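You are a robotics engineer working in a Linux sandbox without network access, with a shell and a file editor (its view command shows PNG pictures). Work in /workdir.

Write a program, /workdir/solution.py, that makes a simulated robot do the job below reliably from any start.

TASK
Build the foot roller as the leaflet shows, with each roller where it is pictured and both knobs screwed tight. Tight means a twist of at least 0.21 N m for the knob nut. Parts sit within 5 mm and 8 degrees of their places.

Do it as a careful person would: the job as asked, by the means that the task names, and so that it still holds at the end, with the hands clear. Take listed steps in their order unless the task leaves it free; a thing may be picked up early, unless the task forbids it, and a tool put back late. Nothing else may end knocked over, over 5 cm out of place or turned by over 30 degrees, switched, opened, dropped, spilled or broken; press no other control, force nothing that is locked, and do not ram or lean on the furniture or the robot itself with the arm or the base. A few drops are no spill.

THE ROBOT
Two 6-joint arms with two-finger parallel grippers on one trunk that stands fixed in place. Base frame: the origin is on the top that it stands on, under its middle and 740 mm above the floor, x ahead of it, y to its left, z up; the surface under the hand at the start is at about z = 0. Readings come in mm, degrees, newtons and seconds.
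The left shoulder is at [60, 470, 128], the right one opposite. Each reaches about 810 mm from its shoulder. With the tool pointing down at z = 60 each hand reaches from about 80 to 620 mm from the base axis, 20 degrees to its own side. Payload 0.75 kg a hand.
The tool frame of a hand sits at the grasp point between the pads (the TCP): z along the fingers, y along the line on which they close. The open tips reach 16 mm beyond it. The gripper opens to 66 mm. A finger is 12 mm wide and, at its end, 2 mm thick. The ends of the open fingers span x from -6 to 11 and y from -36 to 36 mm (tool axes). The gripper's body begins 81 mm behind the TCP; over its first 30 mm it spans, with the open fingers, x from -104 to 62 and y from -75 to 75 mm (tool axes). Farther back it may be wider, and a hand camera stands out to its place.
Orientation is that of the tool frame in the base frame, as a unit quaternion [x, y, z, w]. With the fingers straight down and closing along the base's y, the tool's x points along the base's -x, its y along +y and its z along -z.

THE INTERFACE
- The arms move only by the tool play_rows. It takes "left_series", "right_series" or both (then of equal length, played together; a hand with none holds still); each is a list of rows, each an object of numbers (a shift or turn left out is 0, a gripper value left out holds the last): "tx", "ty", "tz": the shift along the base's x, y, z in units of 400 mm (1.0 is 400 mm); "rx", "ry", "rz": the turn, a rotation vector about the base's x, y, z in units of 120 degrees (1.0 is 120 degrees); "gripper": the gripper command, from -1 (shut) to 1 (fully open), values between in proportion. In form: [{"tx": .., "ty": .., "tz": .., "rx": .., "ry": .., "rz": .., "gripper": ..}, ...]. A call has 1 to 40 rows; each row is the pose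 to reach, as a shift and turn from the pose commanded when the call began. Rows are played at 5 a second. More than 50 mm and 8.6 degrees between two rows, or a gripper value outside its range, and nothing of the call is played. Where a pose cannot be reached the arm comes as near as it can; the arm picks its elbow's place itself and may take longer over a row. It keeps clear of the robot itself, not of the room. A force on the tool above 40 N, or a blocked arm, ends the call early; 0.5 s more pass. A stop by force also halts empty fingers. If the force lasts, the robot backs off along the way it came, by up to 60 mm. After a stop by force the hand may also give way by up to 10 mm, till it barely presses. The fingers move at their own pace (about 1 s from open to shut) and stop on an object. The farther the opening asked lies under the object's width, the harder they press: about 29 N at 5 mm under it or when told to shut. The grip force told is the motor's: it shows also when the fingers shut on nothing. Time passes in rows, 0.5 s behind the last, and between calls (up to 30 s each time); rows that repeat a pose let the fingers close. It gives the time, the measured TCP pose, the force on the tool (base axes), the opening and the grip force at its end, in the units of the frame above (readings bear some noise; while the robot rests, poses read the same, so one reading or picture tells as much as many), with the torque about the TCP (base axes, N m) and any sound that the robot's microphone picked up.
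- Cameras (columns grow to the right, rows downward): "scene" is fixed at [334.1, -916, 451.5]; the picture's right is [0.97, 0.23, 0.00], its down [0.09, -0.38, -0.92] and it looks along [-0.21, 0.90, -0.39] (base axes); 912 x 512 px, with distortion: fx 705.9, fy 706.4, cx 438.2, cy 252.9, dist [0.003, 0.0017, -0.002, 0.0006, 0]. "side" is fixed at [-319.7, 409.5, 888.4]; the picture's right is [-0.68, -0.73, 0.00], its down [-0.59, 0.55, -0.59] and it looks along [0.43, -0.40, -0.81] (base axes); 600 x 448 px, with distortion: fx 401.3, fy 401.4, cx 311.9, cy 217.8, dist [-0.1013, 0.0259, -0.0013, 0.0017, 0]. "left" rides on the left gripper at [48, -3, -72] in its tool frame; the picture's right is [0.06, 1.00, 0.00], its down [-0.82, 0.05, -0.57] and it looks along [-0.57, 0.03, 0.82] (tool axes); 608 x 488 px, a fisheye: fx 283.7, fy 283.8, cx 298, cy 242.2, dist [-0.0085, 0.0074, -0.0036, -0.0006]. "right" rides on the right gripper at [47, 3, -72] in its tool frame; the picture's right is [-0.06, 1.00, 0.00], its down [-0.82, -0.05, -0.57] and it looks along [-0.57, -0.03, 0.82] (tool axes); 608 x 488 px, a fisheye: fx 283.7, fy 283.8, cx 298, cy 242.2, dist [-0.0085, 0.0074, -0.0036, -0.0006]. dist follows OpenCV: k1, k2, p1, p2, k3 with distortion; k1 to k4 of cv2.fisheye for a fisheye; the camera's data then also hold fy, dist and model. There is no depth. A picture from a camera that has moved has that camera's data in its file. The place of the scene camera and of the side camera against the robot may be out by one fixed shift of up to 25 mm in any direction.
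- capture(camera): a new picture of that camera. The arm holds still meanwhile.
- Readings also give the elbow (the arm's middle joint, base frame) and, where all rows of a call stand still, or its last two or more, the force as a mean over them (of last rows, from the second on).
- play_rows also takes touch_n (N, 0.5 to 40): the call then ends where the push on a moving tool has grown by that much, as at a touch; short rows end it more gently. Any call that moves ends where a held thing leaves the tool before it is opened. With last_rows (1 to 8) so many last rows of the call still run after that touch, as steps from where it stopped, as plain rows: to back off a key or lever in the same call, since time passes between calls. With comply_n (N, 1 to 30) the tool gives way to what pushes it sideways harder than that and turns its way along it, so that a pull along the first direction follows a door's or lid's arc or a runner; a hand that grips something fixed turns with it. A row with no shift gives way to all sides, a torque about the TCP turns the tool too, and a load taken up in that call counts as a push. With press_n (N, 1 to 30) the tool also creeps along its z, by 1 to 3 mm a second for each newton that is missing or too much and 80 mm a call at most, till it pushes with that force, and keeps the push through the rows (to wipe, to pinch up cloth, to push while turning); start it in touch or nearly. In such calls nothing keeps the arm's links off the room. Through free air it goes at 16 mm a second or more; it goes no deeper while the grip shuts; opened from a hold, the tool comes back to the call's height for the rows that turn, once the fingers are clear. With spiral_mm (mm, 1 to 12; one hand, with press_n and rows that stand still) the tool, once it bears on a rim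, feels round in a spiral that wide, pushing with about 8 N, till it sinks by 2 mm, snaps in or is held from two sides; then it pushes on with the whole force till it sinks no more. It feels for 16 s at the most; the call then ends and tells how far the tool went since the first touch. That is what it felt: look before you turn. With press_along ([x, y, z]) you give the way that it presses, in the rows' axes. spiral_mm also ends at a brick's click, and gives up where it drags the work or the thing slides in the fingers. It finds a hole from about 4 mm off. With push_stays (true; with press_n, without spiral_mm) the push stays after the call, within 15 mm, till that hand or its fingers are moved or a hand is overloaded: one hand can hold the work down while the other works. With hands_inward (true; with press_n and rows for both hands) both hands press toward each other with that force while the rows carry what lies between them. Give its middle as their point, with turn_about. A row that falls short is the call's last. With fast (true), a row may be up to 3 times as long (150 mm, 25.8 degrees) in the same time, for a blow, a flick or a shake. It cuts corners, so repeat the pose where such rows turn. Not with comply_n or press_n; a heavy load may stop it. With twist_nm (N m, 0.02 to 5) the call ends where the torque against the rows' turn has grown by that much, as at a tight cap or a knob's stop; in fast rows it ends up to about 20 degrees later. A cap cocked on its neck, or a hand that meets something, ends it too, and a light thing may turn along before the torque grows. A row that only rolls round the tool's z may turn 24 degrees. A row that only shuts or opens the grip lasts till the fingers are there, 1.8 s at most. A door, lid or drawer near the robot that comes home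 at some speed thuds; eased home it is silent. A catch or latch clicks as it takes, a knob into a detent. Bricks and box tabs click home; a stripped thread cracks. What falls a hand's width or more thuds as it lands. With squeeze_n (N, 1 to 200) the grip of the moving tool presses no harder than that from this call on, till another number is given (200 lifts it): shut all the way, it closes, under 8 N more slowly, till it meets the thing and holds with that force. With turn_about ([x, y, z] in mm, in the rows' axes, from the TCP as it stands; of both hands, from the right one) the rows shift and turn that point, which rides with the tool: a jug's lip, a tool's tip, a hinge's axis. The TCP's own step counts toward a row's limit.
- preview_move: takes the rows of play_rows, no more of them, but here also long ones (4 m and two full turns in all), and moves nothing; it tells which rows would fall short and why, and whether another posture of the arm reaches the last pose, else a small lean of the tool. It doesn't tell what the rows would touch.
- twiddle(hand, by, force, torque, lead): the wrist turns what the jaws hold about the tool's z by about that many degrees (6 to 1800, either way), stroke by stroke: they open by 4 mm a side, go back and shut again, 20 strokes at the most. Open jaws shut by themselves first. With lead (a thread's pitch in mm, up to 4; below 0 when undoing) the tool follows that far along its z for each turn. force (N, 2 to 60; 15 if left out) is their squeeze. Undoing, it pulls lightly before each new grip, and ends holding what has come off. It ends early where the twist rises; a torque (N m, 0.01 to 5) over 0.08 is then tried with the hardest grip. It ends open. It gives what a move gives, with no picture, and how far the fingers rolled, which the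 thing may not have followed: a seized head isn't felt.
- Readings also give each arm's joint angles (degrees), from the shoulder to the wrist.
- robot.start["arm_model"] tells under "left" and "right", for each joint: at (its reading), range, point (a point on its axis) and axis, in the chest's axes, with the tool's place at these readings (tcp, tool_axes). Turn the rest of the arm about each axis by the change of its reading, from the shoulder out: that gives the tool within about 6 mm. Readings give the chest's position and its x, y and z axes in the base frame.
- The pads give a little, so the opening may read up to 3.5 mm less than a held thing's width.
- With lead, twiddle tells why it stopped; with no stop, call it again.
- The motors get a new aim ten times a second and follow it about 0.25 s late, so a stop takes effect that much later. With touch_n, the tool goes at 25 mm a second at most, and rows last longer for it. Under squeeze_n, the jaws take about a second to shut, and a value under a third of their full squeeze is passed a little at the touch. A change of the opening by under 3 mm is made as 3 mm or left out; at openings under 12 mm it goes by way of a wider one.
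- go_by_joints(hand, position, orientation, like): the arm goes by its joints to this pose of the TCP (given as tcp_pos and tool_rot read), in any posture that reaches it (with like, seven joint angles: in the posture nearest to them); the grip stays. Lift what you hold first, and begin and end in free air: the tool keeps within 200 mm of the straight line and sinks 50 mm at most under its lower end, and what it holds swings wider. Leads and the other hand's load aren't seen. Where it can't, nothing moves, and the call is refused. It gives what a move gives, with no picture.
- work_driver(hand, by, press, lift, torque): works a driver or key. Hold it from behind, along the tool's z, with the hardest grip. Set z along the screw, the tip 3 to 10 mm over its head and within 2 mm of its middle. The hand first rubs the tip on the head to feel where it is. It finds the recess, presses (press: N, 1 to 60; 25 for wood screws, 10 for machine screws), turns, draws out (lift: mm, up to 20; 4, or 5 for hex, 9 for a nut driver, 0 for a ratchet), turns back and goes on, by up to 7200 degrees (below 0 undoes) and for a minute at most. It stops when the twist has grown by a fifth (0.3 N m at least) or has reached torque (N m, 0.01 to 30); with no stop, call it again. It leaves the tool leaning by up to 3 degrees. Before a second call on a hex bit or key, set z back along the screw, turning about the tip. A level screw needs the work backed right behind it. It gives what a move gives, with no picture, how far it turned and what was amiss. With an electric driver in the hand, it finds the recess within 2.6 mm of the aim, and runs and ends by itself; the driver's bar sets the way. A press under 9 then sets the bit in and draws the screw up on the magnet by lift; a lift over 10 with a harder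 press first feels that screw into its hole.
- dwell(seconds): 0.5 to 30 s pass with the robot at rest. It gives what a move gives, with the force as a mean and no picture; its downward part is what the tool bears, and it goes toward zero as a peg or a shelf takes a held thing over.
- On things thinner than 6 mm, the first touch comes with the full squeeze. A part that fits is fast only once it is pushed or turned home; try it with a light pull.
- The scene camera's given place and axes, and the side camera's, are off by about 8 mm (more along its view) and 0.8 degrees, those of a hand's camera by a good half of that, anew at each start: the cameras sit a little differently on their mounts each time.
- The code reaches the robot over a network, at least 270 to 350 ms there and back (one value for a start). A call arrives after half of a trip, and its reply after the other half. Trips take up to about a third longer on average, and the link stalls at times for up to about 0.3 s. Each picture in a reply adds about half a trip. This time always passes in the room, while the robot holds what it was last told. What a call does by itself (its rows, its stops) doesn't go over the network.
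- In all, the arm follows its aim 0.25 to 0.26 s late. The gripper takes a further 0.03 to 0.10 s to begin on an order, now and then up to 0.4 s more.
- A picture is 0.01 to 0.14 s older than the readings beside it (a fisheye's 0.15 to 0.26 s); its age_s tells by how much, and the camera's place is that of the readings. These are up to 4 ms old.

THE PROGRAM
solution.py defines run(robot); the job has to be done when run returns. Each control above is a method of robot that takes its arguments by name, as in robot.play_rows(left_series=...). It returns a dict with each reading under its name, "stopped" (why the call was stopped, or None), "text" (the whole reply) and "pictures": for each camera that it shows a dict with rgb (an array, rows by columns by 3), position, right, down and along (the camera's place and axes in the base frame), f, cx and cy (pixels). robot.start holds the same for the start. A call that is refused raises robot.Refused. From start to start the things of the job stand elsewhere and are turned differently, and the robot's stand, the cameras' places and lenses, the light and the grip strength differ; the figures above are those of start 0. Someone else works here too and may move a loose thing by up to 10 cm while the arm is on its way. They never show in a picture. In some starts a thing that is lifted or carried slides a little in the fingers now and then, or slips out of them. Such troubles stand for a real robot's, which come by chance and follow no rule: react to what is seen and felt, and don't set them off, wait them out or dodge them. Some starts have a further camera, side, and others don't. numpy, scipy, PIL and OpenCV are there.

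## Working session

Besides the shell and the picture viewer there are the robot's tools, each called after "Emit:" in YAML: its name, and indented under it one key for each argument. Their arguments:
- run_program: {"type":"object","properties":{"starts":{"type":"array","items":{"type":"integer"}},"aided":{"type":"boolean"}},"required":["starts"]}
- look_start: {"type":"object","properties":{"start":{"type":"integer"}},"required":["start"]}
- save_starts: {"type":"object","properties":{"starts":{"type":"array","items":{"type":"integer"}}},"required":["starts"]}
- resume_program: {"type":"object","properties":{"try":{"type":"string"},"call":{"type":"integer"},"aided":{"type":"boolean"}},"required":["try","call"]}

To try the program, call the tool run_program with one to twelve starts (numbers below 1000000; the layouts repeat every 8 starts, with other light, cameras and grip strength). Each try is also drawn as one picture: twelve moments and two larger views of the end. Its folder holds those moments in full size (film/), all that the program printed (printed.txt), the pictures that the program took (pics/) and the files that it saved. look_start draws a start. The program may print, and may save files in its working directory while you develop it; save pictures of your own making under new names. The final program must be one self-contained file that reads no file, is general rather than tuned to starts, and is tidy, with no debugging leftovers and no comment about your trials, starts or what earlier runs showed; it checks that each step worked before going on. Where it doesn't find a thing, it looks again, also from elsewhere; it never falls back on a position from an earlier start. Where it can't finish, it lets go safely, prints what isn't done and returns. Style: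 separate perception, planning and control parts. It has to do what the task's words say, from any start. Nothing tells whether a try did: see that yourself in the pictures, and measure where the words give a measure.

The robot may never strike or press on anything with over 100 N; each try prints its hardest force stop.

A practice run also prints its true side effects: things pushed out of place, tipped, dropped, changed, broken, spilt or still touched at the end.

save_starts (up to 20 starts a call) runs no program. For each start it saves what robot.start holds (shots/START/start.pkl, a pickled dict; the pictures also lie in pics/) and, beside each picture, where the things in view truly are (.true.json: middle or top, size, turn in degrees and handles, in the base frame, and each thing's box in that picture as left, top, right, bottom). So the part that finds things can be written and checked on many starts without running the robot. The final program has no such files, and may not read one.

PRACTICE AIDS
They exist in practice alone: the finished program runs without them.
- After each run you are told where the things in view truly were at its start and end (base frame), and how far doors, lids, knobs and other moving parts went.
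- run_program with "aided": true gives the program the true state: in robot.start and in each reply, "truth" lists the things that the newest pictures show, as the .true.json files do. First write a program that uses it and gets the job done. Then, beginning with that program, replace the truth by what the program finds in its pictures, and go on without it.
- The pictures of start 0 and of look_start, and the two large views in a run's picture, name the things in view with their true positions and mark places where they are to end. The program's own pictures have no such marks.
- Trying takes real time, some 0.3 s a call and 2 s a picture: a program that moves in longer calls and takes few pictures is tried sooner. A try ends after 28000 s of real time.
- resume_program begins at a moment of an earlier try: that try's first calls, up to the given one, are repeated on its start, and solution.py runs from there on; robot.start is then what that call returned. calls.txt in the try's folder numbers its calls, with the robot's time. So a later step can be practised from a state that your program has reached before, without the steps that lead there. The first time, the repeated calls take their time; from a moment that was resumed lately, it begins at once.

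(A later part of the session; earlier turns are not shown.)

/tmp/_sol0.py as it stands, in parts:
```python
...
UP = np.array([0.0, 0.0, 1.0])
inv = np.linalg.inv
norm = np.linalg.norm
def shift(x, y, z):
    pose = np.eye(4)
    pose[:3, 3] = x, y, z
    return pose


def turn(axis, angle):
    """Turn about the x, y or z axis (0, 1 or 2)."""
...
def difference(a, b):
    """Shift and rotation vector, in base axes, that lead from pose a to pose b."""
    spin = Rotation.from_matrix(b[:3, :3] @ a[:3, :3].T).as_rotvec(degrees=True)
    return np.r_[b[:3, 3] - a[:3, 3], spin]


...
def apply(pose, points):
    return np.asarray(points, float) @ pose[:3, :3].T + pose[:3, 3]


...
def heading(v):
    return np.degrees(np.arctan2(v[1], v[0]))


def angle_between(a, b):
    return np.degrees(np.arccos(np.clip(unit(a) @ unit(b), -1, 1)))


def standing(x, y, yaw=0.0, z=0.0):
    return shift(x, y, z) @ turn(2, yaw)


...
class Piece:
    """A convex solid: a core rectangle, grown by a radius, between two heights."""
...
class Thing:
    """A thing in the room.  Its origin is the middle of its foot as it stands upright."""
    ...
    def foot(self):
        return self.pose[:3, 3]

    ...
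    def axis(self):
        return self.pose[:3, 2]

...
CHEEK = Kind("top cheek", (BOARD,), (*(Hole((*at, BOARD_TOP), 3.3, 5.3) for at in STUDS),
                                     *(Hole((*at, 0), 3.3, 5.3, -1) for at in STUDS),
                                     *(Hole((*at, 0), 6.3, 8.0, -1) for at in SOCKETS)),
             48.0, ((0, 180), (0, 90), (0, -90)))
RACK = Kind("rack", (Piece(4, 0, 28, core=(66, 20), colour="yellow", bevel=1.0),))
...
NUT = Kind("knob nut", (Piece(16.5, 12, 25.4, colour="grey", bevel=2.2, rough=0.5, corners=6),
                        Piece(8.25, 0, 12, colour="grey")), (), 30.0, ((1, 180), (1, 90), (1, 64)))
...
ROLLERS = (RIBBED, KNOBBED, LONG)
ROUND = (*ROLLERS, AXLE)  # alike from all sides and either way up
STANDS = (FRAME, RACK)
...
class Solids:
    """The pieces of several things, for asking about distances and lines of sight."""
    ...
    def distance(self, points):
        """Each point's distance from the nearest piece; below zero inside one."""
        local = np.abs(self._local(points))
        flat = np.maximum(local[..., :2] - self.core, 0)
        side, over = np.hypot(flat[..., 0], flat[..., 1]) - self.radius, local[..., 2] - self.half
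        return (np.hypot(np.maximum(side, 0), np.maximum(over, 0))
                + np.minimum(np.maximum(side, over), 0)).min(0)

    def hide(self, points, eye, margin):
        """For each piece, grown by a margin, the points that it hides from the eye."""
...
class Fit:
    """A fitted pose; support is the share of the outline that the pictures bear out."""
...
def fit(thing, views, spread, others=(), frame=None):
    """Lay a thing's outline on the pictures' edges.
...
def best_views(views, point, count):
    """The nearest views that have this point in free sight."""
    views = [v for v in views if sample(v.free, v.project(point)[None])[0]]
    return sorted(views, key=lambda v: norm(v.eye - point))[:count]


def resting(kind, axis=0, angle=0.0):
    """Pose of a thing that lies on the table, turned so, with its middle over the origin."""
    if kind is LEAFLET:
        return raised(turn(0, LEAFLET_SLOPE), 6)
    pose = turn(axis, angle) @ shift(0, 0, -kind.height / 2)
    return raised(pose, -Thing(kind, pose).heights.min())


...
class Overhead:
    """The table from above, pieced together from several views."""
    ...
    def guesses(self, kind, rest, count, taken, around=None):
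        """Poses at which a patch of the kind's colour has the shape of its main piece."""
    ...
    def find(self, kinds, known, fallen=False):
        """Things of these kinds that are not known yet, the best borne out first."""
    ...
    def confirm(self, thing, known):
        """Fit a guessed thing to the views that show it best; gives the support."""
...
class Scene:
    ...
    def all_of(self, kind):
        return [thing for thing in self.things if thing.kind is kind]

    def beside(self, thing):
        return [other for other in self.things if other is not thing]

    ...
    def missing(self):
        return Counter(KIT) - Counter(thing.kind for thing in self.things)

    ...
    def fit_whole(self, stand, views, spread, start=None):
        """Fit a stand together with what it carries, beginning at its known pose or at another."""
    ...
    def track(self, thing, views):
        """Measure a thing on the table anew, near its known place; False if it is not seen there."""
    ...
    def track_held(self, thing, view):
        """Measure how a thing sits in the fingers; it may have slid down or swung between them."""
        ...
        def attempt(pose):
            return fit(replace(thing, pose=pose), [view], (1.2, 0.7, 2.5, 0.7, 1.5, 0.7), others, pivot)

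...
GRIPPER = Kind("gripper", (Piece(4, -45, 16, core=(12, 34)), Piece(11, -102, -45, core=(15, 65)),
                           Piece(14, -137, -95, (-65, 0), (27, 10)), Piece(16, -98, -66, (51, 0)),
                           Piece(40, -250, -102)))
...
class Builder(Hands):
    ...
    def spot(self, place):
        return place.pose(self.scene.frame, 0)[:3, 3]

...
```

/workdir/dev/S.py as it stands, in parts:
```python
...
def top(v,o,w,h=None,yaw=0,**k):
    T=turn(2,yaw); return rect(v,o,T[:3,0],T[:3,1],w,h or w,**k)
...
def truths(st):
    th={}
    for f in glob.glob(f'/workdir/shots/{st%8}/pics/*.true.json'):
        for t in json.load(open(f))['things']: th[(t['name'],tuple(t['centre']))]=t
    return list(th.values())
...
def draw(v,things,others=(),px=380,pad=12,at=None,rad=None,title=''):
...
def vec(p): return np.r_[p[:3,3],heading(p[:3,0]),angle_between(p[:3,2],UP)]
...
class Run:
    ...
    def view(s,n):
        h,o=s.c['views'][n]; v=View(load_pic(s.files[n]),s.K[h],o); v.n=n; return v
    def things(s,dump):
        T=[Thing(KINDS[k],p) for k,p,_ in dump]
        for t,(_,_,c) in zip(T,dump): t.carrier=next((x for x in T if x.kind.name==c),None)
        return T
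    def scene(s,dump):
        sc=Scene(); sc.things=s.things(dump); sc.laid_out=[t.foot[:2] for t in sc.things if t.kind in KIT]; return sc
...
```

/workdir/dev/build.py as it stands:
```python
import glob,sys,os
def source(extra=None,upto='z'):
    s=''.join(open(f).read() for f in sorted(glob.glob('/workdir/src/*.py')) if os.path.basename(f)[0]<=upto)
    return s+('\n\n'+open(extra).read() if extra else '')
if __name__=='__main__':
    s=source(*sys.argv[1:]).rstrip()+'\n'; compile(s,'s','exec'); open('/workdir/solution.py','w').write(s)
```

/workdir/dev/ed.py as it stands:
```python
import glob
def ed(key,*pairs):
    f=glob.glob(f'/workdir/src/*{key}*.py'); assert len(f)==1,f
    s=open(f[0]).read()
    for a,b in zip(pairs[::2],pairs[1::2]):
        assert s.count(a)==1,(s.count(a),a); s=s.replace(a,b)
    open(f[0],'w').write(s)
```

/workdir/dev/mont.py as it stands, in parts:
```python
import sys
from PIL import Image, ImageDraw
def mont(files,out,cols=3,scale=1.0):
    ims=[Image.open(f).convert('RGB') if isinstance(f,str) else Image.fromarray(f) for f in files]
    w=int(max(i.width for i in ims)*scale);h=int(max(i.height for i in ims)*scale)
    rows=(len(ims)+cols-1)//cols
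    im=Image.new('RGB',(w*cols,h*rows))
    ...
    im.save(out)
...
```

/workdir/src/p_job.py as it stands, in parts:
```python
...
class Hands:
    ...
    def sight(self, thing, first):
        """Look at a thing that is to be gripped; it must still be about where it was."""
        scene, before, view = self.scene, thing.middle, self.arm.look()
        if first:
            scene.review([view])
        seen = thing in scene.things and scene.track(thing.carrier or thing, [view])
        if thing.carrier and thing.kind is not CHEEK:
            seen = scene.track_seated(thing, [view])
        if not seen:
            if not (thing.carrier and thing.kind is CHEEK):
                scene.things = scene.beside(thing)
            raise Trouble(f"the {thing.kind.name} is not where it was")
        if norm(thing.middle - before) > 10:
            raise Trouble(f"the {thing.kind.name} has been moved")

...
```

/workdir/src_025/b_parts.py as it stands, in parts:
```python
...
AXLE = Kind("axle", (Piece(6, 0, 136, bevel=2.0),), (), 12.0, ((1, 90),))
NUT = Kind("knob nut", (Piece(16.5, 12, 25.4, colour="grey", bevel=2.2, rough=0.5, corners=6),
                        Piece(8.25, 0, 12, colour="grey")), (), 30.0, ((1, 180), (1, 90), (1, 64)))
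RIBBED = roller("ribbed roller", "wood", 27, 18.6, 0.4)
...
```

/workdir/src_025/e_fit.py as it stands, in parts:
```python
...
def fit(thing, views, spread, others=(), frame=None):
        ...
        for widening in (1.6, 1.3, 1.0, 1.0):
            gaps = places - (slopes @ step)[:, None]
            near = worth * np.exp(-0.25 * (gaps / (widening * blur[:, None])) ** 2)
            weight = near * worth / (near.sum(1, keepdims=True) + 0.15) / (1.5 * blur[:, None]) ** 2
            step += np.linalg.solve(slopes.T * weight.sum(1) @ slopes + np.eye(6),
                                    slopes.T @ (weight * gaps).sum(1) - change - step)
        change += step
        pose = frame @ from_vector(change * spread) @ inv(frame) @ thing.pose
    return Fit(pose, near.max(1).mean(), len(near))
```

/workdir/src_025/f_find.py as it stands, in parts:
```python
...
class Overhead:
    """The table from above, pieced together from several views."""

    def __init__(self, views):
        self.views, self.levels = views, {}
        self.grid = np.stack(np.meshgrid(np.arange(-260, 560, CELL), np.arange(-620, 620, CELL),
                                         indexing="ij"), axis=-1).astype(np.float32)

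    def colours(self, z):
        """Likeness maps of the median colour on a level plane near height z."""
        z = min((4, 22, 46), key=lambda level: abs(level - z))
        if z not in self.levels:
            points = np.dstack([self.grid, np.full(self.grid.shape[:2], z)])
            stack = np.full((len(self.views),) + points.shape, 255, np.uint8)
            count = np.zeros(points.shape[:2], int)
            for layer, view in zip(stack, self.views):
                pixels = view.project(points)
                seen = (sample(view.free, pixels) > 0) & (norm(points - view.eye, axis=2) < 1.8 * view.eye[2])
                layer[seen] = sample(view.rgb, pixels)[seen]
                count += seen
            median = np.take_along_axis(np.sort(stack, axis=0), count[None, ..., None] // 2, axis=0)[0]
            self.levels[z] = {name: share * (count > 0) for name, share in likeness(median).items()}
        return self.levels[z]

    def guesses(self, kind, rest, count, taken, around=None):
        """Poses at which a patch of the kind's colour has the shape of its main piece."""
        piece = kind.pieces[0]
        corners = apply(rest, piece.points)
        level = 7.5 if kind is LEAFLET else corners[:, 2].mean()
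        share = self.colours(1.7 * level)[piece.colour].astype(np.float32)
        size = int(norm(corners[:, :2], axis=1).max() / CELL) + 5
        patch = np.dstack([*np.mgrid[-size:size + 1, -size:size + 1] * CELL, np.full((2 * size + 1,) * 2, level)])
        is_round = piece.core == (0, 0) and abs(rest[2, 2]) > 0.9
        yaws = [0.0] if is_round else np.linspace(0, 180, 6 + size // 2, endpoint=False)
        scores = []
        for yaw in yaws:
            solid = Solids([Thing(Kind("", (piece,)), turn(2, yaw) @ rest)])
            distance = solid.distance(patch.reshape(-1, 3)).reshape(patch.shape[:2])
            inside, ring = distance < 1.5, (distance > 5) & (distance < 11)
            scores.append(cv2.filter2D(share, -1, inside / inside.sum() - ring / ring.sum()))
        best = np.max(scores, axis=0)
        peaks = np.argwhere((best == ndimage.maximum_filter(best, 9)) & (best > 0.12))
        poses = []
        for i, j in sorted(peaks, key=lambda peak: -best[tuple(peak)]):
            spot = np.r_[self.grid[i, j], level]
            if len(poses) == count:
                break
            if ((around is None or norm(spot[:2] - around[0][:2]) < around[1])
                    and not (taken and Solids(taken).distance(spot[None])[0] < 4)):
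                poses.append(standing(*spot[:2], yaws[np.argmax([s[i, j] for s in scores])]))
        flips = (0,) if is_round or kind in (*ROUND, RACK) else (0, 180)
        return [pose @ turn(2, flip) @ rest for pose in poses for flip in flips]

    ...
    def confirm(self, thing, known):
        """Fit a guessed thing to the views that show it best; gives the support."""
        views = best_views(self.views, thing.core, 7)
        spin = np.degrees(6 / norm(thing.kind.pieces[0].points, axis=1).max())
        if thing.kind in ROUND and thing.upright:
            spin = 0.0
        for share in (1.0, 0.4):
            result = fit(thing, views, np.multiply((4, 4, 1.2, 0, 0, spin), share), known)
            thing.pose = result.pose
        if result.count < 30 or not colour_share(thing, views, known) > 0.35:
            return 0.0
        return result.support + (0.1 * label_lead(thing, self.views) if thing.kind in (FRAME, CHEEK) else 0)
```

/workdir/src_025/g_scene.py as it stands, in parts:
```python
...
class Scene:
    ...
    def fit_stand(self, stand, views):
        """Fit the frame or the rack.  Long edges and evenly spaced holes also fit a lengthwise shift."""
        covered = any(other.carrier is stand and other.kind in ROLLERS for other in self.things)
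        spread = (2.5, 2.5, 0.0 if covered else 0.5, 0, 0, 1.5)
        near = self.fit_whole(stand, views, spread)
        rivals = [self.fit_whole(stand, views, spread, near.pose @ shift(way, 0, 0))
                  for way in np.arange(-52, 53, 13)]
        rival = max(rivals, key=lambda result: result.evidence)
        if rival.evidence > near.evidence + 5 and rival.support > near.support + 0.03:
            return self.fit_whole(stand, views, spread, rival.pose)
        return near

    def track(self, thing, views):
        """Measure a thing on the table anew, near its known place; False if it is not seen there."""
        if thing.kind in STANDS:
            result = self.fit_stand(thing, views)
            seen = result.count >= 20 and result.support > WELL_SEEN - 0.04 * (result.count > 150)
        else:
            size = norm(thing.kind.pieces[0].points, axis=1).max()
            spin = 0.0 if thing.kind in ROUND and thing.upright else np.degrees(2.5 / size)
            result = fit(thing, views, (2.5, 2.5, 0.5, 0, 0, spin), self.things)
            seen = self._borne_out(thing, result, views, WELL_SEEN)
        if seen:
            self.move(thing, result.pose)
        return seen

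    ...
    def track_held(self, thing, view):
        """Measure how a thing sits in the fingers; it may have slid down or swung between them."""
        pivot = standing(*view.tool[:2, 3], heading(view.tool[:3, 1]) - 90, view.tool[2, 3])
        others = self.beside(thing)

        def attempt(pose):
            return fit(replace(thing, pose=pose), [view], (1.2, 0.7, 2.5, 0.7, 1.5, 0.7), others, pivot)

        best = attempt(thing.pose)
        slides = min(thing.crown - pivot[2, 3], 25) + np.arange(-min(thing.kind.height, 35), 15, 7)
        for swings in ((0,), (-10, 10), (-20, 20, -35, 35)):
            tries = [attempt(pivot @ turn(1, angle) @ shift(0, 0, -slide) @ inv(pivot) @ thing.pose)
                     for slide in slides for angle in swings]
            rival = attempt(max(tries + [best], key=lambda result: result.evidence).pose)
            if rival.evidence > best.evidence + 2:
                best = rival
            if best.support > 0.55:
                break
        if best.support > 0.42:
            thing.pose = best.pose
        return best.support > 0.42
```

```bash
cd /workdir/dev; cat > e1.py <<'E'
from ed import ed
ed('f_find',
'''    """The table from above, pieced together from several views."""

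    def __init__(self, views):
        self.views, self.levels = views, {}
''','''    """The table from above, or the top of a shelf on it, pieced together from several views."""

    def __init__(self, views, shelf=None):
        self.views, self.levels = views, {}
        self.shelf, self.floor = shelf, shelf.top[2] if shelf else 0.0
''',
'''            points = np.dstack([self.grid, np.full(self.grid.shape[:2], z)])
''','''            points = np.dstack([self.grid, np.full(self.grid.shape[:2], self.floor + z)])
''',
'''            spot = np.r_[self.grid[i, j], level]
            if len(poses) == count:
                break
            if ((around is None or norm(spot[:2] - around[0][:2]) < around[1])
                    and not (taken and Solids(taken).distance(spot[None])[0] < 4)):
                poses.append(standing(*spot[:2], yaws[np.argmax([s[i, j] for s in scores])]))
''','''            spot = np.r_[self.grid[i, j], self.floor + level]
            if len(poses) == count:
                break
            if not (around and norm(spot[:2] - around[0][:2]) > around[1]
                    or self.shelf and Solids([self.shelf]).distance(spot[None])[0] > level + 1
                    or taken and Solids(taken).distance(spot[None])[0] < 4):
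                poses.append(standing(*spot[:2], yaws[np.argmax([s[i, j] for s in scores])], self.floor))
''')
E
python3 e1.py; cat > t136b.py <<'E'
from S import *
R=Run('025_start136')
ns=[n for n in R.c['views'] if 615<n<=669]; print(ns)
V=[R.view(n) for n in ns]
sc=R.scene(R.c['states'][620]['things']); cheek=sc.all_of(CHEEK)[0]
known=[t for t in sc.things if t.kind is not GRIPPER]
for k in (5,12,24):
    t0=time.time(); O=Overhead(V[:k],cheek); res=[]
    for tumble in ((0,0),)+NUT.tumbles+((1,45),):
        for pose in O.guesses(NUT,resting(NUT,*tumble),4,known):
            t=Thing(NUT,pose); s=O.confirm(t,known); res.append((s,t)); print(k,tumble,vec(pose),vec(t.pose),round(s,2))
    print(time.time()-t0)
    s,t=max(res,key=lambda r:r[0]) if res else (0,None)
if t: mont([draw(v,[t],known,px=300,at=t.middle,rad=50) for v in best_views(V,t.core,8)],'/tmp/a.png',4)
E
python3 t136b.py
```

```text
[618, 620, 623, 625, 627, 629, 631, 633, 636, 638, 640, 642, 644, 646, 648, 650, 653, 655, 658, 660, 662, 664, 667, 669]
5 (0, 0) [151.  -95.  151.6   0.    0. ] [152.63 -92.59 149.49   2.48   0.  ] 0.31
5 (1, 180) [160. -89. 177. 180. 180.] [ 154.35  -90.73  180.11 -179.39  180.  ] 0.24
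5 (1, 90) [ 167.68 -104.87  165.89  147.27   90.  ] [ 158.21 -104.49  166.01  138.41   90.  ] 0.2
5 (1, 90) [146.32 -91.13 165.89 -32.73  90.  ] [138.56 -89.28 165.35 -20.82  90.  ] 0.22
5 (1, 64) [133.59 -98.   158.98   0.    64.  ] [140.12 -90.23 160.28  -2.89  64.  ] 0.29
5 (1, 64) [156.41 -98.   158.98 180.    64.  ] [ 161.28  -98.5   158.75 -178.99   64.  ] 0.25
5 (1, 45) [ 161.55 -102.86  157.4   147.27   45.  ] [ 160.95 -100.83  157.59  136.5    45.  ] 0.32
5 (1, 45) [146.45 -93.14 157.4  -32.73  45.  ] [143.56 -88.95 157.97 -29.03  45.  ] 0.26
0.9273355007171631
12 (0, 0) [154.  -95.  151.6   0.    0. ] [152.88 -92.27 150.27   1.45   0.  ] 0.3
12 (1, 90) [ 134.32 -104.87  165.89   32.73   90.  ] [ 136.13 -103.77  166.41   35.85   90.  ] 0.23
12 (1, 90) [ 155.68  -91.13  165.89 -147.27   90.  ] [ 166.15  -84.57  166.57 -149.03   90.  ] 0.27
12 (1, 64) [ 137.05 -101.22  158.98   16.36   64.  ] [ 137.28 -102.76  157.39   33.93   64.  ] 0.24
12 (1, 64) [ 158.95  -94.78  158.98 -163.64   64.  ] [ 166.81  -87.57  161.26 -159.32   64.  ] 0.29
12 (1, 45) [139.38 -97.53 157.4   16.36  45.  ] [140.97 -94.92 153.93  16.44  45.  ] 0.26
12 (1, 45) [ 156.62  -92.47  157.4  -163.64   45.  ] [ 164.69  -90.15  156.02 -167.     45.  ] 0.29
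1.4877281188964844
24 (0, 0) [154.  -95.  151.6   0.    0. ] [153.43 -93.29 151.17  -6.8    0.  ] 0.26
24 (1, 90) [132.81 -98.58 165.89  16.36  90.  ] [ 135.34 -102.31  166.71   31.62   90.  ] 0.22
24 (1, 90) [ 157.19  -91.42  165.89 -163.64   90.  ] [ 166.55  -84.34  166.03 -150.32   90.  ] 0.28
24 (1, 64) [136.59 -95.   158.98   0.    64.  ] [135.93 -90.76 159.46  -2.98  64.  ] 0.25
24 (1, 64) [159.41 -95.   158.98 180.    64.  ] [ 166.79  -88.6   161.4  -161.96   64.  ] 0.29
24 (1, 45) [139.02 -95.   157.4    0.    45.  ] [141.64 -94.14 154.81  10.81  45.  ] 0.25
24 (1, 45) [156.98 -95.   157.4  180.    45.  ] [ 164.77  -90.25  156.14 -167.09   45.  ] 0.27
1.8212287425994873
```

View /tmp/a.png

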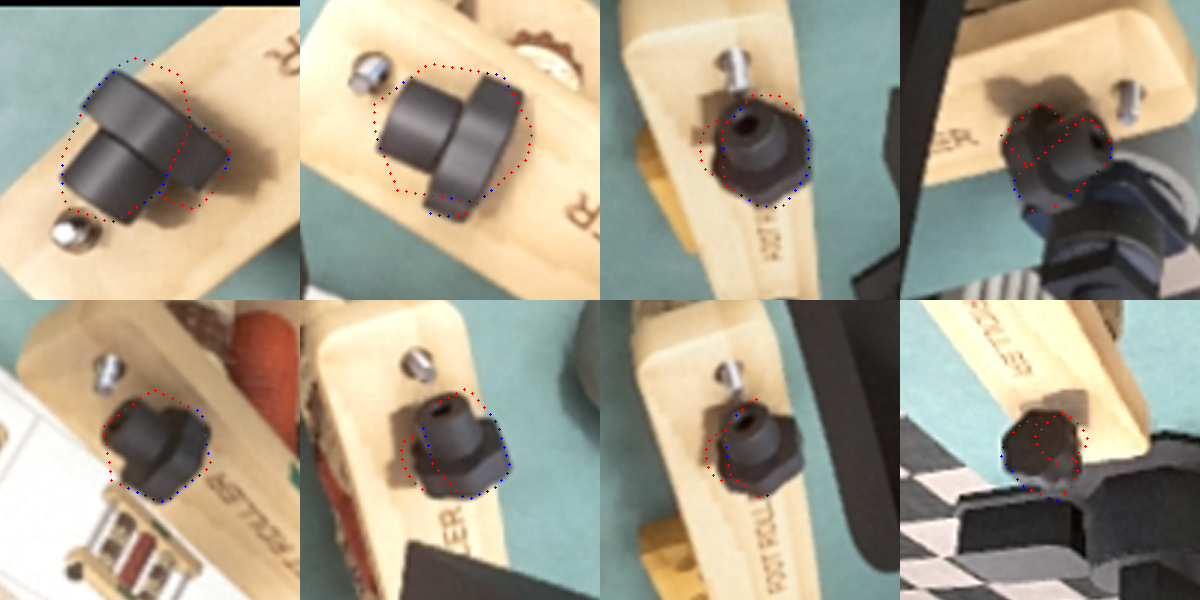

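```bash
cd /workdir/dev; cat > e1.py <<'E'
from ed import ed
ed('f_find',
'''        flips = (0,) if is_round or kind in (*ROUND, RACK) else (0, 180)
''','''        flips = (0,) if is_round or kind in (*ROUND, RACK) else range(0, 360, 45 if kind is NUT else 180)
''')
E
python3 e1.py; sed -i 's/+((1,45),)//; s/; print(k,tumble/; s>.33 and print(k,tumble/' t136b.py; python3 t136b.py
```

```text
[618, 620, 623, 625, 627, 629, 631, 633, 636, 638, 640, 642, 644, 646, 648, 650, 653, 655, 658, 660, 662, 664, 667, 669]
5 (1, 90) [ 150.13 -108.68  165.89   57.27   90.  ] [ 154.48 -106.93  166.21   92.91   90.  ] 0.45
5 (1, 90) [ 159.7  -110.41  165.89  102.27   90.  ] [ 154.5  -106.94  166.18   92.85   90.  ] 0.44
1.546438455581665
12 (1, 90) [ 142.3  -110.41  165.89   77.73   90.  ] [ 154.16 -107.04  166.83   92.66   90.  ] 0.4
12 (1, 90) [ 151.87 -108.68  165.89  122.73   90.  ] [ 154.08 -107.08  166.84   92.25   90.  ] 0.39
3.354329824447632
24 (1, 90) [ 138.91 -106.15  165.89   61.36   90.  ] [ 153.97 -107.2   166.77   91.01   90.  ] 0.4
24 (1, 90) [ 148.58 -107.19  165.89  106.36   90.  ] [ 153.93 -107.21  166.75   90.79   90.  ] 0.4
3.3527936935424805
```

View /tmp/a.png

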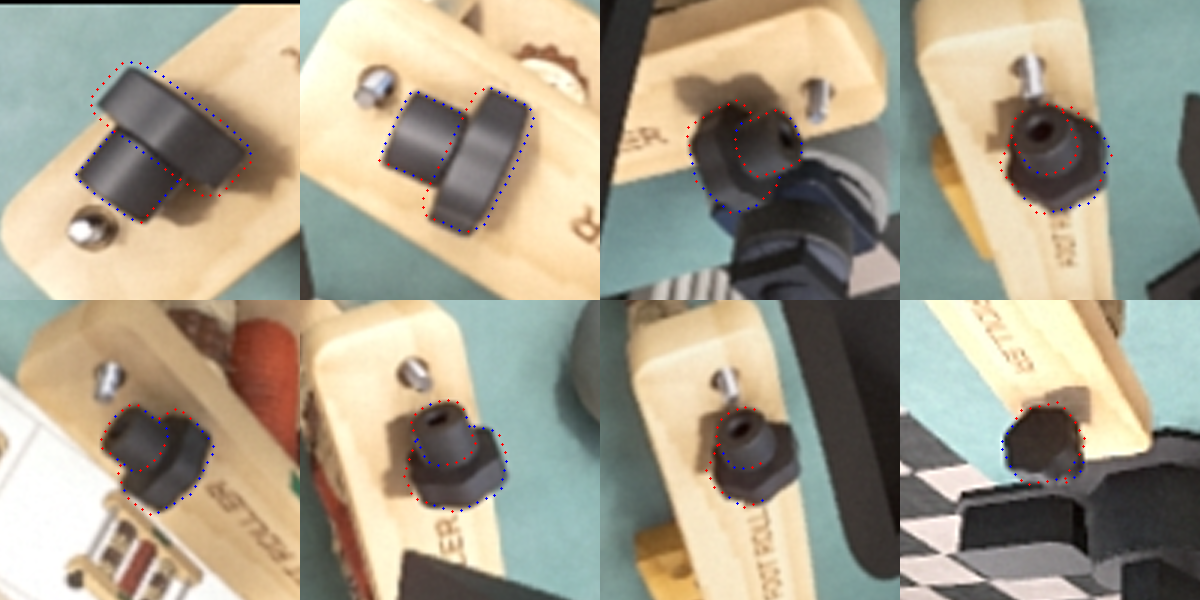

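```bash
cd /workdir/dev; cat > e1.py <<'E'
from ed import ed
ed('e_fit',
'''        hidden = Solids([thing]).hide(points + toward, view.eye, 0.0)
''','''        # Between a nut's knob and boss no edge shows, whichever is in front.
        hidden = Solids([thing]).hide(points + toward * (-40 if thing.kind is NUT else 1), view.eye, 0.0)
''')
E
python3 e1.py; cat > t136c.py <<'E'
from S import *
import S
from multiprocessing import Pool
print([t for t in truths(0) if 'nut' in t['name']][0])
R=Run('025_start136')
V=[R.view(n) for n in R.c['views'] if 612<n<=669]
sc=R.scene(R.c['states'][620]['things']); known=[t for t in sc.things if t.kind is not GRIPPER]
lying=standing(154,-94.5,92,151.6)@resting(NUT,1,90)
cases=[('lying',lying,v,known,(2,2,.5,0,0,3)) for v in best_views(V,lying[:3,3],10)]
for d in ('025_start136','025_start138','025_start140','020_start120','020_start123'):
    R=Run(d)
    for f in R.fits:
        if f['kind']=='knob nut' and f['ok'] and f['views'][0][0]:
            o=[x for x in R.things(f['scene']) if not (x.kind is NUT and norm(x.foot-f['pose'][:3,3])<30)]
            cases.append((f['tag'],f['pose'],R.view(f['views'][0][0]),o,(1,1,.5,0,0,3)))
def ev(p):
    r,lo,hi,b,rb=p
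    object.__setattr__(NUT,'pieces',(Piece(r,lo,hi,colour='grey',bevel=b,rough=.5,corners=6),Piece(rb,0,lo,colour='grey')))
    out={}
    for tag,pose,v,o,sp in cases:
        f=fit(Thing(NUT,pose),[v],sp,o); out.setdefault(tag,[]).append((f.support,f.pose[2,3]-pose[2,3]))
    return p,{k:np.mean(x,0).round(3).tolist() for k,x in out.items()}
P=[(16.5,12,25.4,2.2,8.25)]+[(r,12,hi,b,rb) for r in (16,16.5) for hi,b in((24,.3),(24,1),(24.7,1.2),(23,.3)) for rb in (8,)]+[(16.5,11,24,.6,8),(16.5,13,24,.6,8),(16.5,12,24,.6,8.5)]
with Pool(4) as p:
    for r in p.map(ev,P): print(*r)
E
python3 t136c.py
```

```text
{'name': 'knob nut', 'centre': [85.0, 124.0, 13.0], 'size': [32.0, 32.0, 25.0], 'yaw': -99.0, 'tilt': 0, 'foot_top_z': [0.0, 25.0]}
(16.5, 12, 25.4, 2.2, 8.25) {'lying': [0.421, -0.029], 'track': [0.675, -0.078], 'track_held': [0.714, -0.028], 'track_seated': [0.766, -0.027]}
(16, 12, 24, 0.3, 8) {'lying': [0.425, 0.105], 'track': [0.654, 0.09], 'track_held': [0.663, 0.234], 'track_seated': [0.747, 0.284]}
(16, 12, 24, 1, 8) {'lying': [0.431, 0.134], 'track': [0.639, 0.242], 'track_held': [0.666, 0.647], 'track_seated': [0.718, 0.579]}
(16, 12, 24.7, 1.2, 8) {'lying': [0.431, 0.072], 'track': [0.648, 0.158], 'track_held': [0.69, 0.287], 'track_seated': [0.737, 0.423]}
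(16, 12, 23, 0.3, 8) {'lying': [0.407, 0.171], 'track': [0.637, 0.28], 'track_held': [0.623, 0.85], 'track_seated': [0.715, 0.628]}
(16.5, 12, 24, 0.3, 8) {'lying': [0.414, 0.046], 'track': [0.658, -0.266], 'track_held': [0.63, -0.197], 'track_seated': [0.747, -0.369]}
(16.5, 12, 24, 1, 8) {'lying': [0.424, 0.079], 'track': [0.67, -0.083], 'track_held': [0.674, 0.249], 'track_seated': [0.764, -0.044]}
(16.5, 12, 24.7, 1.2, 8) {'lying': [0.419, 0.009], 'track': [0.666, -0.18], 'track_held': [0.674, -0.121], 'track_seated': [0.762, -0.222]}
(16.5, 12, 23, 0.3, 8) {'lying': [0.406, 0.134], 'track': [0.673, -0.055], 'track_held': [0.649, 0.387], 'track_seated': [0.764, 0.006]}
(16.5, 11, 24, 0.6, 8) {'lying': [0.405, 0.049], 'track': [0.658, -0.238], 'track_held': [0.619, -0.188], 'track_seated': [0.745, -0.333]}
(16.5, 13, 24, 0.6, 8) {'lying': [0.436, 0.06], 'track': [0.67, -0.139], 'track_held': [0.68, 0.17], 'track_seated': [0.762, -0.138]}
(16.5, 12, 24, 0.6, 8.5) {'lying': [0.427, 0.026], 'track': [0.668, -0.188], 'track_held': [0.679, -0.048], 'track_seated': [0.759, -0.232]}
```

```bash
cd /workdir/dev; cat > t136d.py <<'E'
from S import *
R=Run('025_start136')
V=[R.view(n) for n in R.c['views'] if 612<n<=669]
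sc=R.scene(R.c['states'][620]['things']); known=[t for t in sc.things if t.kind is not GRIPPER]
lying=standing(154,-94.5,92,151.6)@resting(NUT,1,90)
ims=[]
for v in best_views(V,lying[:3,3],8):
    f=fit(Thing(NUT,lying),[v],(2,2,.5,0,0,3),known); t=Thing(NUT,f.pose)
    ims.append(draw(v,[t],known,px=400,pad=6,title=f'{v.n} {v.hand} {f.support:.2f}/{f.count} {vec(f.pose)[:4].round()}'))
mont(ims,'/tmp/a.png',4)
E
python3 t136d.py
```

```text
(no output)
```

View /tmp/a.png

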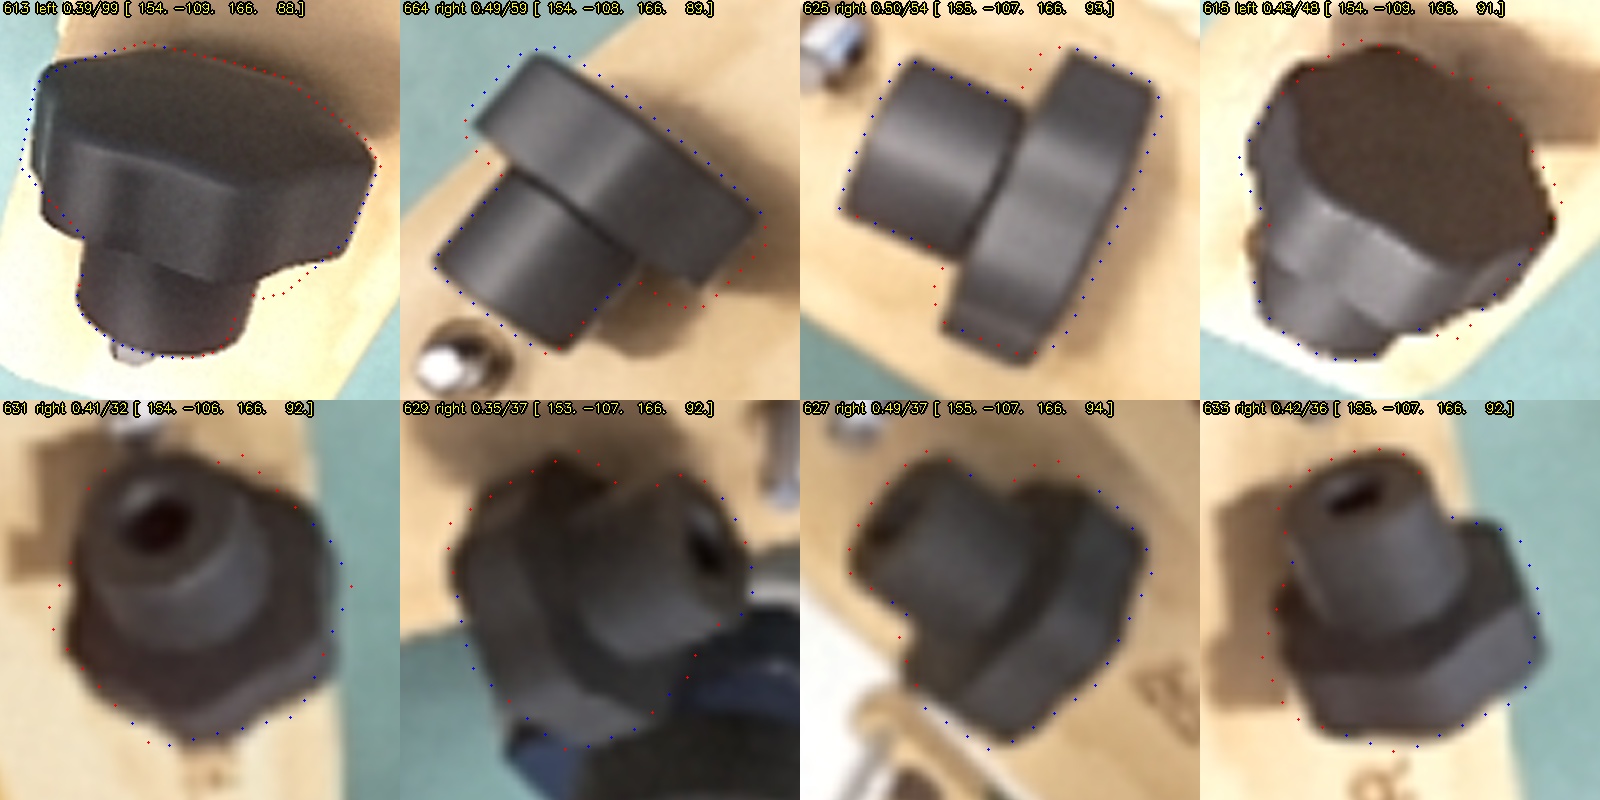

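```bash
cd /workdir/dev; python3 - <<'E'
s=open('t136c.py').read()
s=s.replace("cases=[('lying',lying,v,known,(2,2,.5,0,0,3)) for v in best_views(V,lying[:3,3],10)]","cases=[(f'ly{a}',lying@turn(2,a),v,known,(2,2,.5,0,0,3)) for v in best_views(V,lying[:3,3],8) for a in (0,15,30,45)]")
s=s[:s.index('P=[')]+"P=[(16.5,12,25.4,2.2,8.25)]+[(r,lo,hi,b,8.25) for r,hi,b in((16.5,25.4,2.2),(16.3,25,1.5),(16.2,24.7,1),(16,24.7,.4)) for lo in (13,14,15)]\n"+s[s.index('with Pool'):]
open('t136c.py','w').write(s)
E
python3 t136c.py
```

```text
{'name': 'knob nut', 'centre': [85.0, 124.0, 13.0], 'size': [32.0, 32.0, 25.0], 'yaw': -99.0, 'tilt': 0, 'foot_top_z': [0.0, 25.0]}
(16.5, 12, 25.4, 2.2, 8.25) {'ly0': [0.435, -0.062], 'ly15': [0.405, -0.03], 'ly30': [0.486, -0.036], 'ly45': [0.515, -0.076], 'track': [0.675, -0.078], 'track_held': [0.714, -0.028], 'track_seated': [0.766, -0.027]}
(16.5, 13, 25.4, 2.2, 8.25) {'ly0': [0.455, -0.054], 'ly15': [0.422, -0.013], 'ly30': [0.495, -0.024], 'ly45': [0.529, -0.055], 'track': [0.668, -0.04], 'track_held': [0.69, 0.089], 'track_seated': [0.754, 0.063]}
(16.5, 14, 25.4, 2.2, 8.25) {'ly0': [0.461, -0.051], 'ly15': [0.435, -0.001], 'ly30': [0.496, -0.022], 'ly45': [0.521, -0.045], 'track': [0.661, -0.014], 'track_held': [0.652, 0.179], 'track_seated': [0.738, 0.142]}
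(16.5, 15, 25.4, 2.2, 8.25) {'ly0': [0.445, -0.031], 'ly15': [0.421, 0.017], 'ly30': [0.479, -0.005], 'ly45': [0.498, -0.036], 'track': [0.651, -0.018], 'track_held': [0.612, 0.235], 'track_seated': [0.718, 0.21]}
(16.3, 13, 25, 1.5, 8.25) {'ly0': [0.465, -0.012], 'ly15': [0.427, 0.012], 'ly30': [0.509, 0.025], 'ly45': [0.541, -0.006], 'track': [0.669, 0.01], 'track_held': [0.699, 0.111], 'track_seated': [0.757, 0.162]}
(16.3, 14, 25, 1.5, 8.25) {'ly0': [0.473, -0.008], 'ly15': [0.437, 0.036], 'ly30': [0.509, 0.021], 'ly45': [0.54, 0.0], 'track': [0.659, 0.038], 'track_held': [0.665, 0.21], 'track_seated': [0.742, 0.239]}
(16.3, 15, 25, 1.5, 8.25) {'ly0': [0.458, 0.001], 'ly15': [0.428, 0.033], 'ly30': [0.491, 0.034], 'ly45': [0.513, 0.012], 'track': [0.648, 0.049], 'track_held': [0.623, 0.272], 'track_seated': [0.72, 0.306]}
(16.2, 13, 24.7, 1, 8.25) {'ly0': [0.471, 0.014], 'ly15': [0.432, 0.044], 'ly30': [0.513, 0.055], 'ly45': [0.551, 0.02], 'track': [0.667, 0.023], 'track_held': [0.704, 0.106], 'track_seated': [0.759, 0.177]}
(16.2, 14, 24.7, 1, 8.25) {'ly0': [0.475, 0.026], 'ly15': [0.436, 0.047], 'ly30': [0.517, 0.049], 'ly45': [0.549, 0.034], 'track': [0.658, 0.054], 'track_held': [0.676, 0.213], 'track_seated': [0.746, 0.261]}
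(16.2, 15, 24.7, 1, 8.25) {'ly0': [0.46, 0.031], 'ly15': [0.427, 0.061], 'ly30': [0.499, 0.046], 'ly45': [0.524, 0.034], 'track': [0.647, 0.068], 'track_held': [0.634, 0.283], 'track_seated': [0.726, 0.333]}
(16, 13, 24.7, 0.4, 8.25) {'ly0': [0.468, 0.006], 'ly15': [0.426, 0.034], 'ly30': [0.514, 0.038], 'ly45': [0.538, 0.003], 'track': [0.661, 0.015], 'track_held': [0.696, -0.108], 'track_seated': [0.755, 0.163]}
(16, 14, 24.7, 0.4, 8.25) {'ly0': [0.48, 0.008], 'ly15': [0.438, 0.052], 'ly30': [0.519, 0.056], 'ly45': [0.547, 0.026], 'track': [0.654, 0.054], 'track_held': [0.684, -0.0], 'track_seated': [0.75, 0.25]}
(16, 15, 24.7, 0.4, 8.25) {'ly0': [0.46, 0.019], 'ly15': [0.431, 0.05], 'ly30': [0.507, 0.057], 'ly45': [0.529, 0.035], 'track': [0.646, 0.078], 'track_held': [0.646, 0.073], 'track_seated': [0.735, 0.326]}
```

```bash
cd /workdir/dev; cat > e1.py <<'E'
from ed import ed
ed('b_parts','Piece(16.5, 12, 25.4, colour="grey", bevel=2.2','Piece(16.3, 13, 25, colour="grey", bevel=1.5','Piece(8.25, 0, 12,','Piece(8.25, 0, 13,')
ed('e_fit',
'''    return Fit(pose, near.max(1).mean(), len(near))
''','''    return Fit(pose, near.max(1).mean(), len(near))


def fit_loose(thing, views, others, across, height, around):
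    """Fit a thing that rests on a level top and may be off by so much; a nut on its side may have rolled."""
    spin = np.degrees(around / norm(thing.kind.pieces[0].points, axis=1).max())
    if thing.kind is NUT and abs(thing.axis[2]) < 0.9:
        frame = shift(*thing.middle) @ turn(2, heading(thing.axis)) @ turn(1, angle_between(thing.axis, UP) - 90)
        return fit(thing, views, (across, across, height, 1.5 * spin, 0, spin), others, frame)
    return fit(thing, views, (across, across, height, 0, 0, 0 if thing.kind in ROUND and thing.upright else spin),
               others)


def fit_board(attempt, pose, reach):
    """Fit a board near a pose, and up to so far along: long edges and evenly spaced holes also fit a shift."""
    near = attempt(pose)
    rival = max((attempt(near.pose @ shift(way, 0, 0)) for way in np.arange(-reach, reach + 1, 13)),
                key=lambda result: result.evidence)
    if rival.evidence > near.evidence + 5 and rival.support > near.support + 0.03:
        return attempt(rival.pose)
    return near
''')
ed('f_find',
'''        self.shelf, self.floor = shelf, shelf.top[2] if shelf else 0.0
''','''        self.shelf, self.floor = shelf, shelf.foot[2] + shelf.kind.pieces[0].high if shelf else 0.0
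''',
'''    """The table from above, or the top of a shelf on it, pieced together from several views."""''',
'''    """The table, or a board on it that serves as a shelf, pieced together from several views."""''',
'''or taken and Solids(taken).distance(spot[None])[0] < 4):''','''or taken and Solids(taken).distance(np.array([spot, (*spot[:2], self.floor + 6)])).min() < 4):''',
'''        spin = np.degrees(6 / norm(thing.kind.pieces[0].points, axis=1).max())
        if thing.kind in ROUND and thing.upright:
            spin = 0.0
        for share in (1.0, 0.4):
            result = fit(thing, views, np.multiply((4, 4, 1.2, 0, 0, spin), share), known)
''','''        for share in (1.0, 0.4):
            result = fit_loose(thing, views, known, 4 * share, 1.2 * share, 6 * share)
''')
ed('g_scene',
'''        if first:
            self.laid_out =''','''        for shelf in [thing for thing in self.things if thing.kind in (*STANDS, CHEEK) and not first]:
            small = Counter({kind: self.missing[kind] for kind in (*ROLLERS, NUT)})
            self.things += Overhead(views, shelf).find(+small, self.things, True)
        if first:
            self.laid_out =''',
'''        """Fit the frame or the rack.  Long edges and evenly spaced holes also fit a lengthwise shift."""
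''','',
'''        near = self.fit_whole(stand, views, spread)
        rivals = [self.fit_whole(stand, views, spread, near.pose @ shift(way, 0, 0))
                  for way in np.arange(-52, 53, 13)]
        rival = max(rivals, key=lambda result: result.evidence)
        if rival.evidence > near.evidence + 5 and rival.support > near.support + 0.03:
            return self.fit_whole(stand, views, spread, rival.pose)
        return near
''','''        return fit_board(lambda pose: self.fit_whole(stand, views, spread, pose), stand.pose, 52)
''',
'''            size = norm(thing.kind.pieces[0].points, axis=1).max()
            spin = 0.0 if thing.kind in ROUND and thing.upright else np.degrees(2.5 / size)
            result = fit(thing, views, (2.5, 2.5, 0.5, 0, 0, spin), self.things)
''','''            def attempt(pose):
                return fit_loose(replace(thing, pose=pose), views, self.beside(thing), 2.5, 0.5, 2.5)

            result = fit_board(attempt, thing.pose, 104) if thing.kind is CHEEK else attempt(thing.pose)
''',
'''        best = attempt(thing.pose)
        slides''','''        best = fit_board(attempt, thing.pose, 104) if thing.kind is CHEEK else attempt(thing.pose)
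        slides''')
E
python3 e1.py; cat > evalcheek.py <<'E'
from S import *
from multiprocessing import Pool
np.set_printoptions(precision=1)
def one(d):
    R=Run(d); out=[]; rng=np.random.default_rng(0)
    for f in R.fits:
        if f['kind']=='top cheek' and f['tag'] in('track','track_held') and len(f['views'])==1:
            v=R.view(f['views'][0][0]); row=[]
            for way in (0,rng.uniform(-100,100),rng.uniform(-20,20)):
                sc=R.scene(f['scene']); t=sc.all_of(CHEEK)[0]; t.pose=f['before']@shift(way,0,0)
                ok=sc.track(t,[v]) if f['tag']=='track' else sc.track_held(t,v)
                row+=[way,apply(inv(f['pose']),t.foot)[0] if ok else 999]
            out.append((d[-12:],f['n'],f['tag'],round(f['support'],2),np.array(row)))
    return out
ds=sorted(sum((glob.glob(f'/workdir/runs/{p}*') for p in sys.argv[1:]),[]))
with Pool(4) as p: rows=sum(p.map(one,ds),[])
for tag in('track','track_held'):
    A=np.array([r[4] for r in rows if r[2]==tag and '143' not in r[0]]); print(tag,len(A),[(np.abs(A[:,k])>th).sum() for k in(1,3,5) for th in (1.5,3,8)])
k=0
for r in rows:
    if ('143' in r[0] and r[1] in (430,432,436,440,444,672,674,680,682,685)) or ('143' not in r[0] and np.abs(r[4][1::2]).max()>3 and (k:=k+1)<15): print(*r)
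E
nproc; time python3 evalcheek.py 025 020_start11
```

```text
2
track 32 [np.int64(1), np.int64(1), np.int64(1), np.int64(1), np.int64(1), np.int64(1), np.int64(1), np.int64(1), np.int64(1)]
track_held 75 [np.int64(0), np.int64(0), np.int64(0), np.int64(42), np.int64(4), np.int64(1), np.int64(42), np.int64(8), np.int64(6)]
020_start112 425 track_held 0.75 [  0.    0.   63.2  -0.3 -19.9 -19.8]
020_start113 484 track_held 0.75 [  0.   -0.   71.5  -2.1 -18.7 -19. ]
020_start118 416 track_held 0.77 [ 0.   0.   8.7  3.9 17.4  2. ]
020_start118 420 track_held 0.75 [  0.   -0.   63.2  -1.6 -19.9  -3.6]
020_start118 422 track_held 0.75 [  0.    0.   71.5  -3.  -18.7 -18.9]
025_start137 524 track_held 0.72 [ 0.   0.  62.7 61.5 16.5 -0.3]
025_start137 529 track_held 0.77 [ 0.   0.   8.7 -1.8 17.4 -3.4]
025_start138 483 track_held 0.77 [  0.    0.   63.2  -0.7 -19.9 -19.2]
025_start141 485 track_held 0.82 [  0.    0.   63.2  -1.  -19.9 -19.9]
025_start142 425 track 0.17 [  0.  999.  -91.8 999.  -19.3 999. ]
025_start142 463 track_held 0.71 [  0.    0.   63.2  -0.9 -19.9 -19.9]
025_start142 474 track_held 0.74 [ 0.   0.  72.6 -3.1  1.7  1.2]
025_start143 430 track_held 0.49 [ 0.  71.9 62.7 71.7 16.5 71.7]
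025_start143 432 track_held 0.48 [ 0.   0.  21.3 71.5  9.2 71.5]
025_start143 436 track_held 0.53 [ 0.  -0.   8.7 71.8 17.4 71.7]
025_start143 440 track_held 0.52 [  0.   70.9  63.2  71.4 -19.9  71.2]
025_start143 444 track_held 0.49 [  0.    0.   71.5  71.3 -18.7  71.3]
025_start143 672 track 0.65 [  0.   21.9 -97.1   6.2  14.5  21.2]
025_start143 674 track 0.64 [ 0.  22.1 96.2 22.1 18.3 22. ]
025_start143 680 track_held 0.59 [  0.   22.3 -70.2  21.1  18.9  20.5]
025_start143 682 track_held 0.57 [ 0.  22.  78.  21.7 12.9 21.6]
025_start143 685 track_held 0.63 [  0.   22.2  -4.   21.7 -10.7  20.4]
real	4m38.043s
user	6m4.768s
sys	0m36.041s
```

```bash
cd /workdir/dev; cat > e1.py <<'E'
from ed import ed
ed('e_fit',
'''def fit_board(attempt, pose, reach):
    """Fit a board near a pose, and up to so far along: long edges and evenly spaced holes also fit a shift."""
''','''def fit_board(attempt, pose, reach, lead):
    """Fit a board near a pose, or up to so far along if the evidence there leads by so much.

    Its long edges and evenly spaced holes also fit where it has shifted lengthwise.
    """
''','near.evidence + 5 and rival.support > near.support + 0.03:\n        return attempt(rival.pose)','near.evidence + lead and rival.support > near.support + 0.03:\n        return attempt(attempt(rival.pose).pose)')
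ed('g_scene','stand.pose, 52)','stand.pose, 52, 5)',
'result = fit_board(attempt, thing.pose, 104)','result = fit_board(attempt, thing.pose, 104, 3)',
'''        def attempt(pose):
            return fit(replace(thing, pose=pose), [view], (1.2, 0.7, 2.5, 0.7, 1.5, 0.7), others, pivot)

        best = fit_board(attempt, thing.pose, 104) if thing.kind is CHEEK else attempt(thing.pose)
''','''        def attempt(pose, along=1.2):
            return fit(replace(thing, pose=pose), [view], (along, 0.7, 2.5, 0.7, 1.5, 0.7), others, pivot)

        best = attempt(thing.pose)
''',
'''        if best.support > 0.42:
            thing.pose''','''        if thing.kind is CHEEK:
            rival = fit_board(lambda pose: attempt(pose, 4), best.pose, 104, 2)
            best = rival if norm(difference(best.pose, rival.pose)) > 3 and rival.evidence > best.evidence + 1 else best
        if best.support > 0.42:
            thing.pose''')
E
python3 e1.py; sed -i 's/Pool(4)/Pool(2)/' evalcheek.py; sed -i "s/f\['tag'\] in('track','track_held')/f['tag'] in('track_held',)/; s/for tag in('track','track_held')/for tag in('track_held',)/; s/ and len(f\['views'\])==1:/ and len(f['views'])==1 and ('143' not in d or f['n'] in (430,432,436,440,444,680,682,685)):/" evalcheek.py;  time python3 evalcheek.py 025 020_start11
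```

```text
track_held 75 [np.int64(0), np.int64(0), np.int64(0), np.int64(11), np.int64(5), np.int64(1), np.int64(28), np.int64(15), np.int64(0)]
020_start113 482 track_held 0.76 [ 0.   0.  21.3 -0.   9.2  3.1]
020_start113 484 track_held 0.75 [ 0.  -0.   8.7  3.5 17.4  1.3]
020_start114 433 track_held 0.75 [ 0.   0.  27.4 -0.5 -9.2 -3.3]
020_start115 423 track_held 0.7 [ 0.  -0.  27.4 -0.3 -9.2 -3.9]
020_start115 434 track_held 0.76 [ 0.   0.  21.3 -0.1  9.2  3.3]
020_start115 436 track_held 0.75 [ 0.   0.   8.7  3.4 17.4 -0.2]
020_start116 450 track_held 0.7 [ 0.   0.  27.4 -0.4 -9.2 -3.7]
020_start117 429 track_held 0.74 [ 0.   0.  27.4 -0.  -9.2 -3.4]
020_start119 415 track_held 0.75 [ 0.  -0.  27.4 -0.1 -9.2 -3.5]
020_start119 424 track_held 0.74 [ 0.   0.  21.3 -0.   9.2  3.2]
020_start119 426 track_held 0.76 [ 0.   0.   8.7  3.1 17.4 -0. ]
025_start137 524 track_held 0.72 [ 0.   0.  27.4 61.2 -9.2 -4.2]
025_start137 533 track_held 0.76 [ 0.   0.  21.3  0.1  9.2  3.1]
025_start138 472 track_held 0.75 [ 0.   0.  27.4 -1.  -9.2 -3.3]
025_start143 430 track_held 0.49 [ 0.  71.8 27.4 71.8 -9.2 71.8]
025_start143 432 track_held 0.48 [  0.   71.4 -91.8 -12.4 -19.3  71.4]
025_start143 436 track_held 0.53 [ 0.  71.8 62.7 71.5 16.5 71.8]
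025_start143 440 track_held 0.52 [ 0.  71.3 21.3 71.2  9.2 71.2]
025_start143 444 track_held 0.49 [ 0.  71.3  8.7 71.3 17.4 71.3]
025_start143 680 track_held 0.59 [  0.   21.6  63.2  21.6 -19.9  21.6]
025_start143 682 track_held 0.57 [  0.   21.1  71.5  21.1 -18.7  21.1]
025_start143 685 track_held 0.63 [  0.   21.5  45.9  21.5 -13.   21.5]
real	2m27.746s
user	3m59.626s
sys	0m29.791s
```

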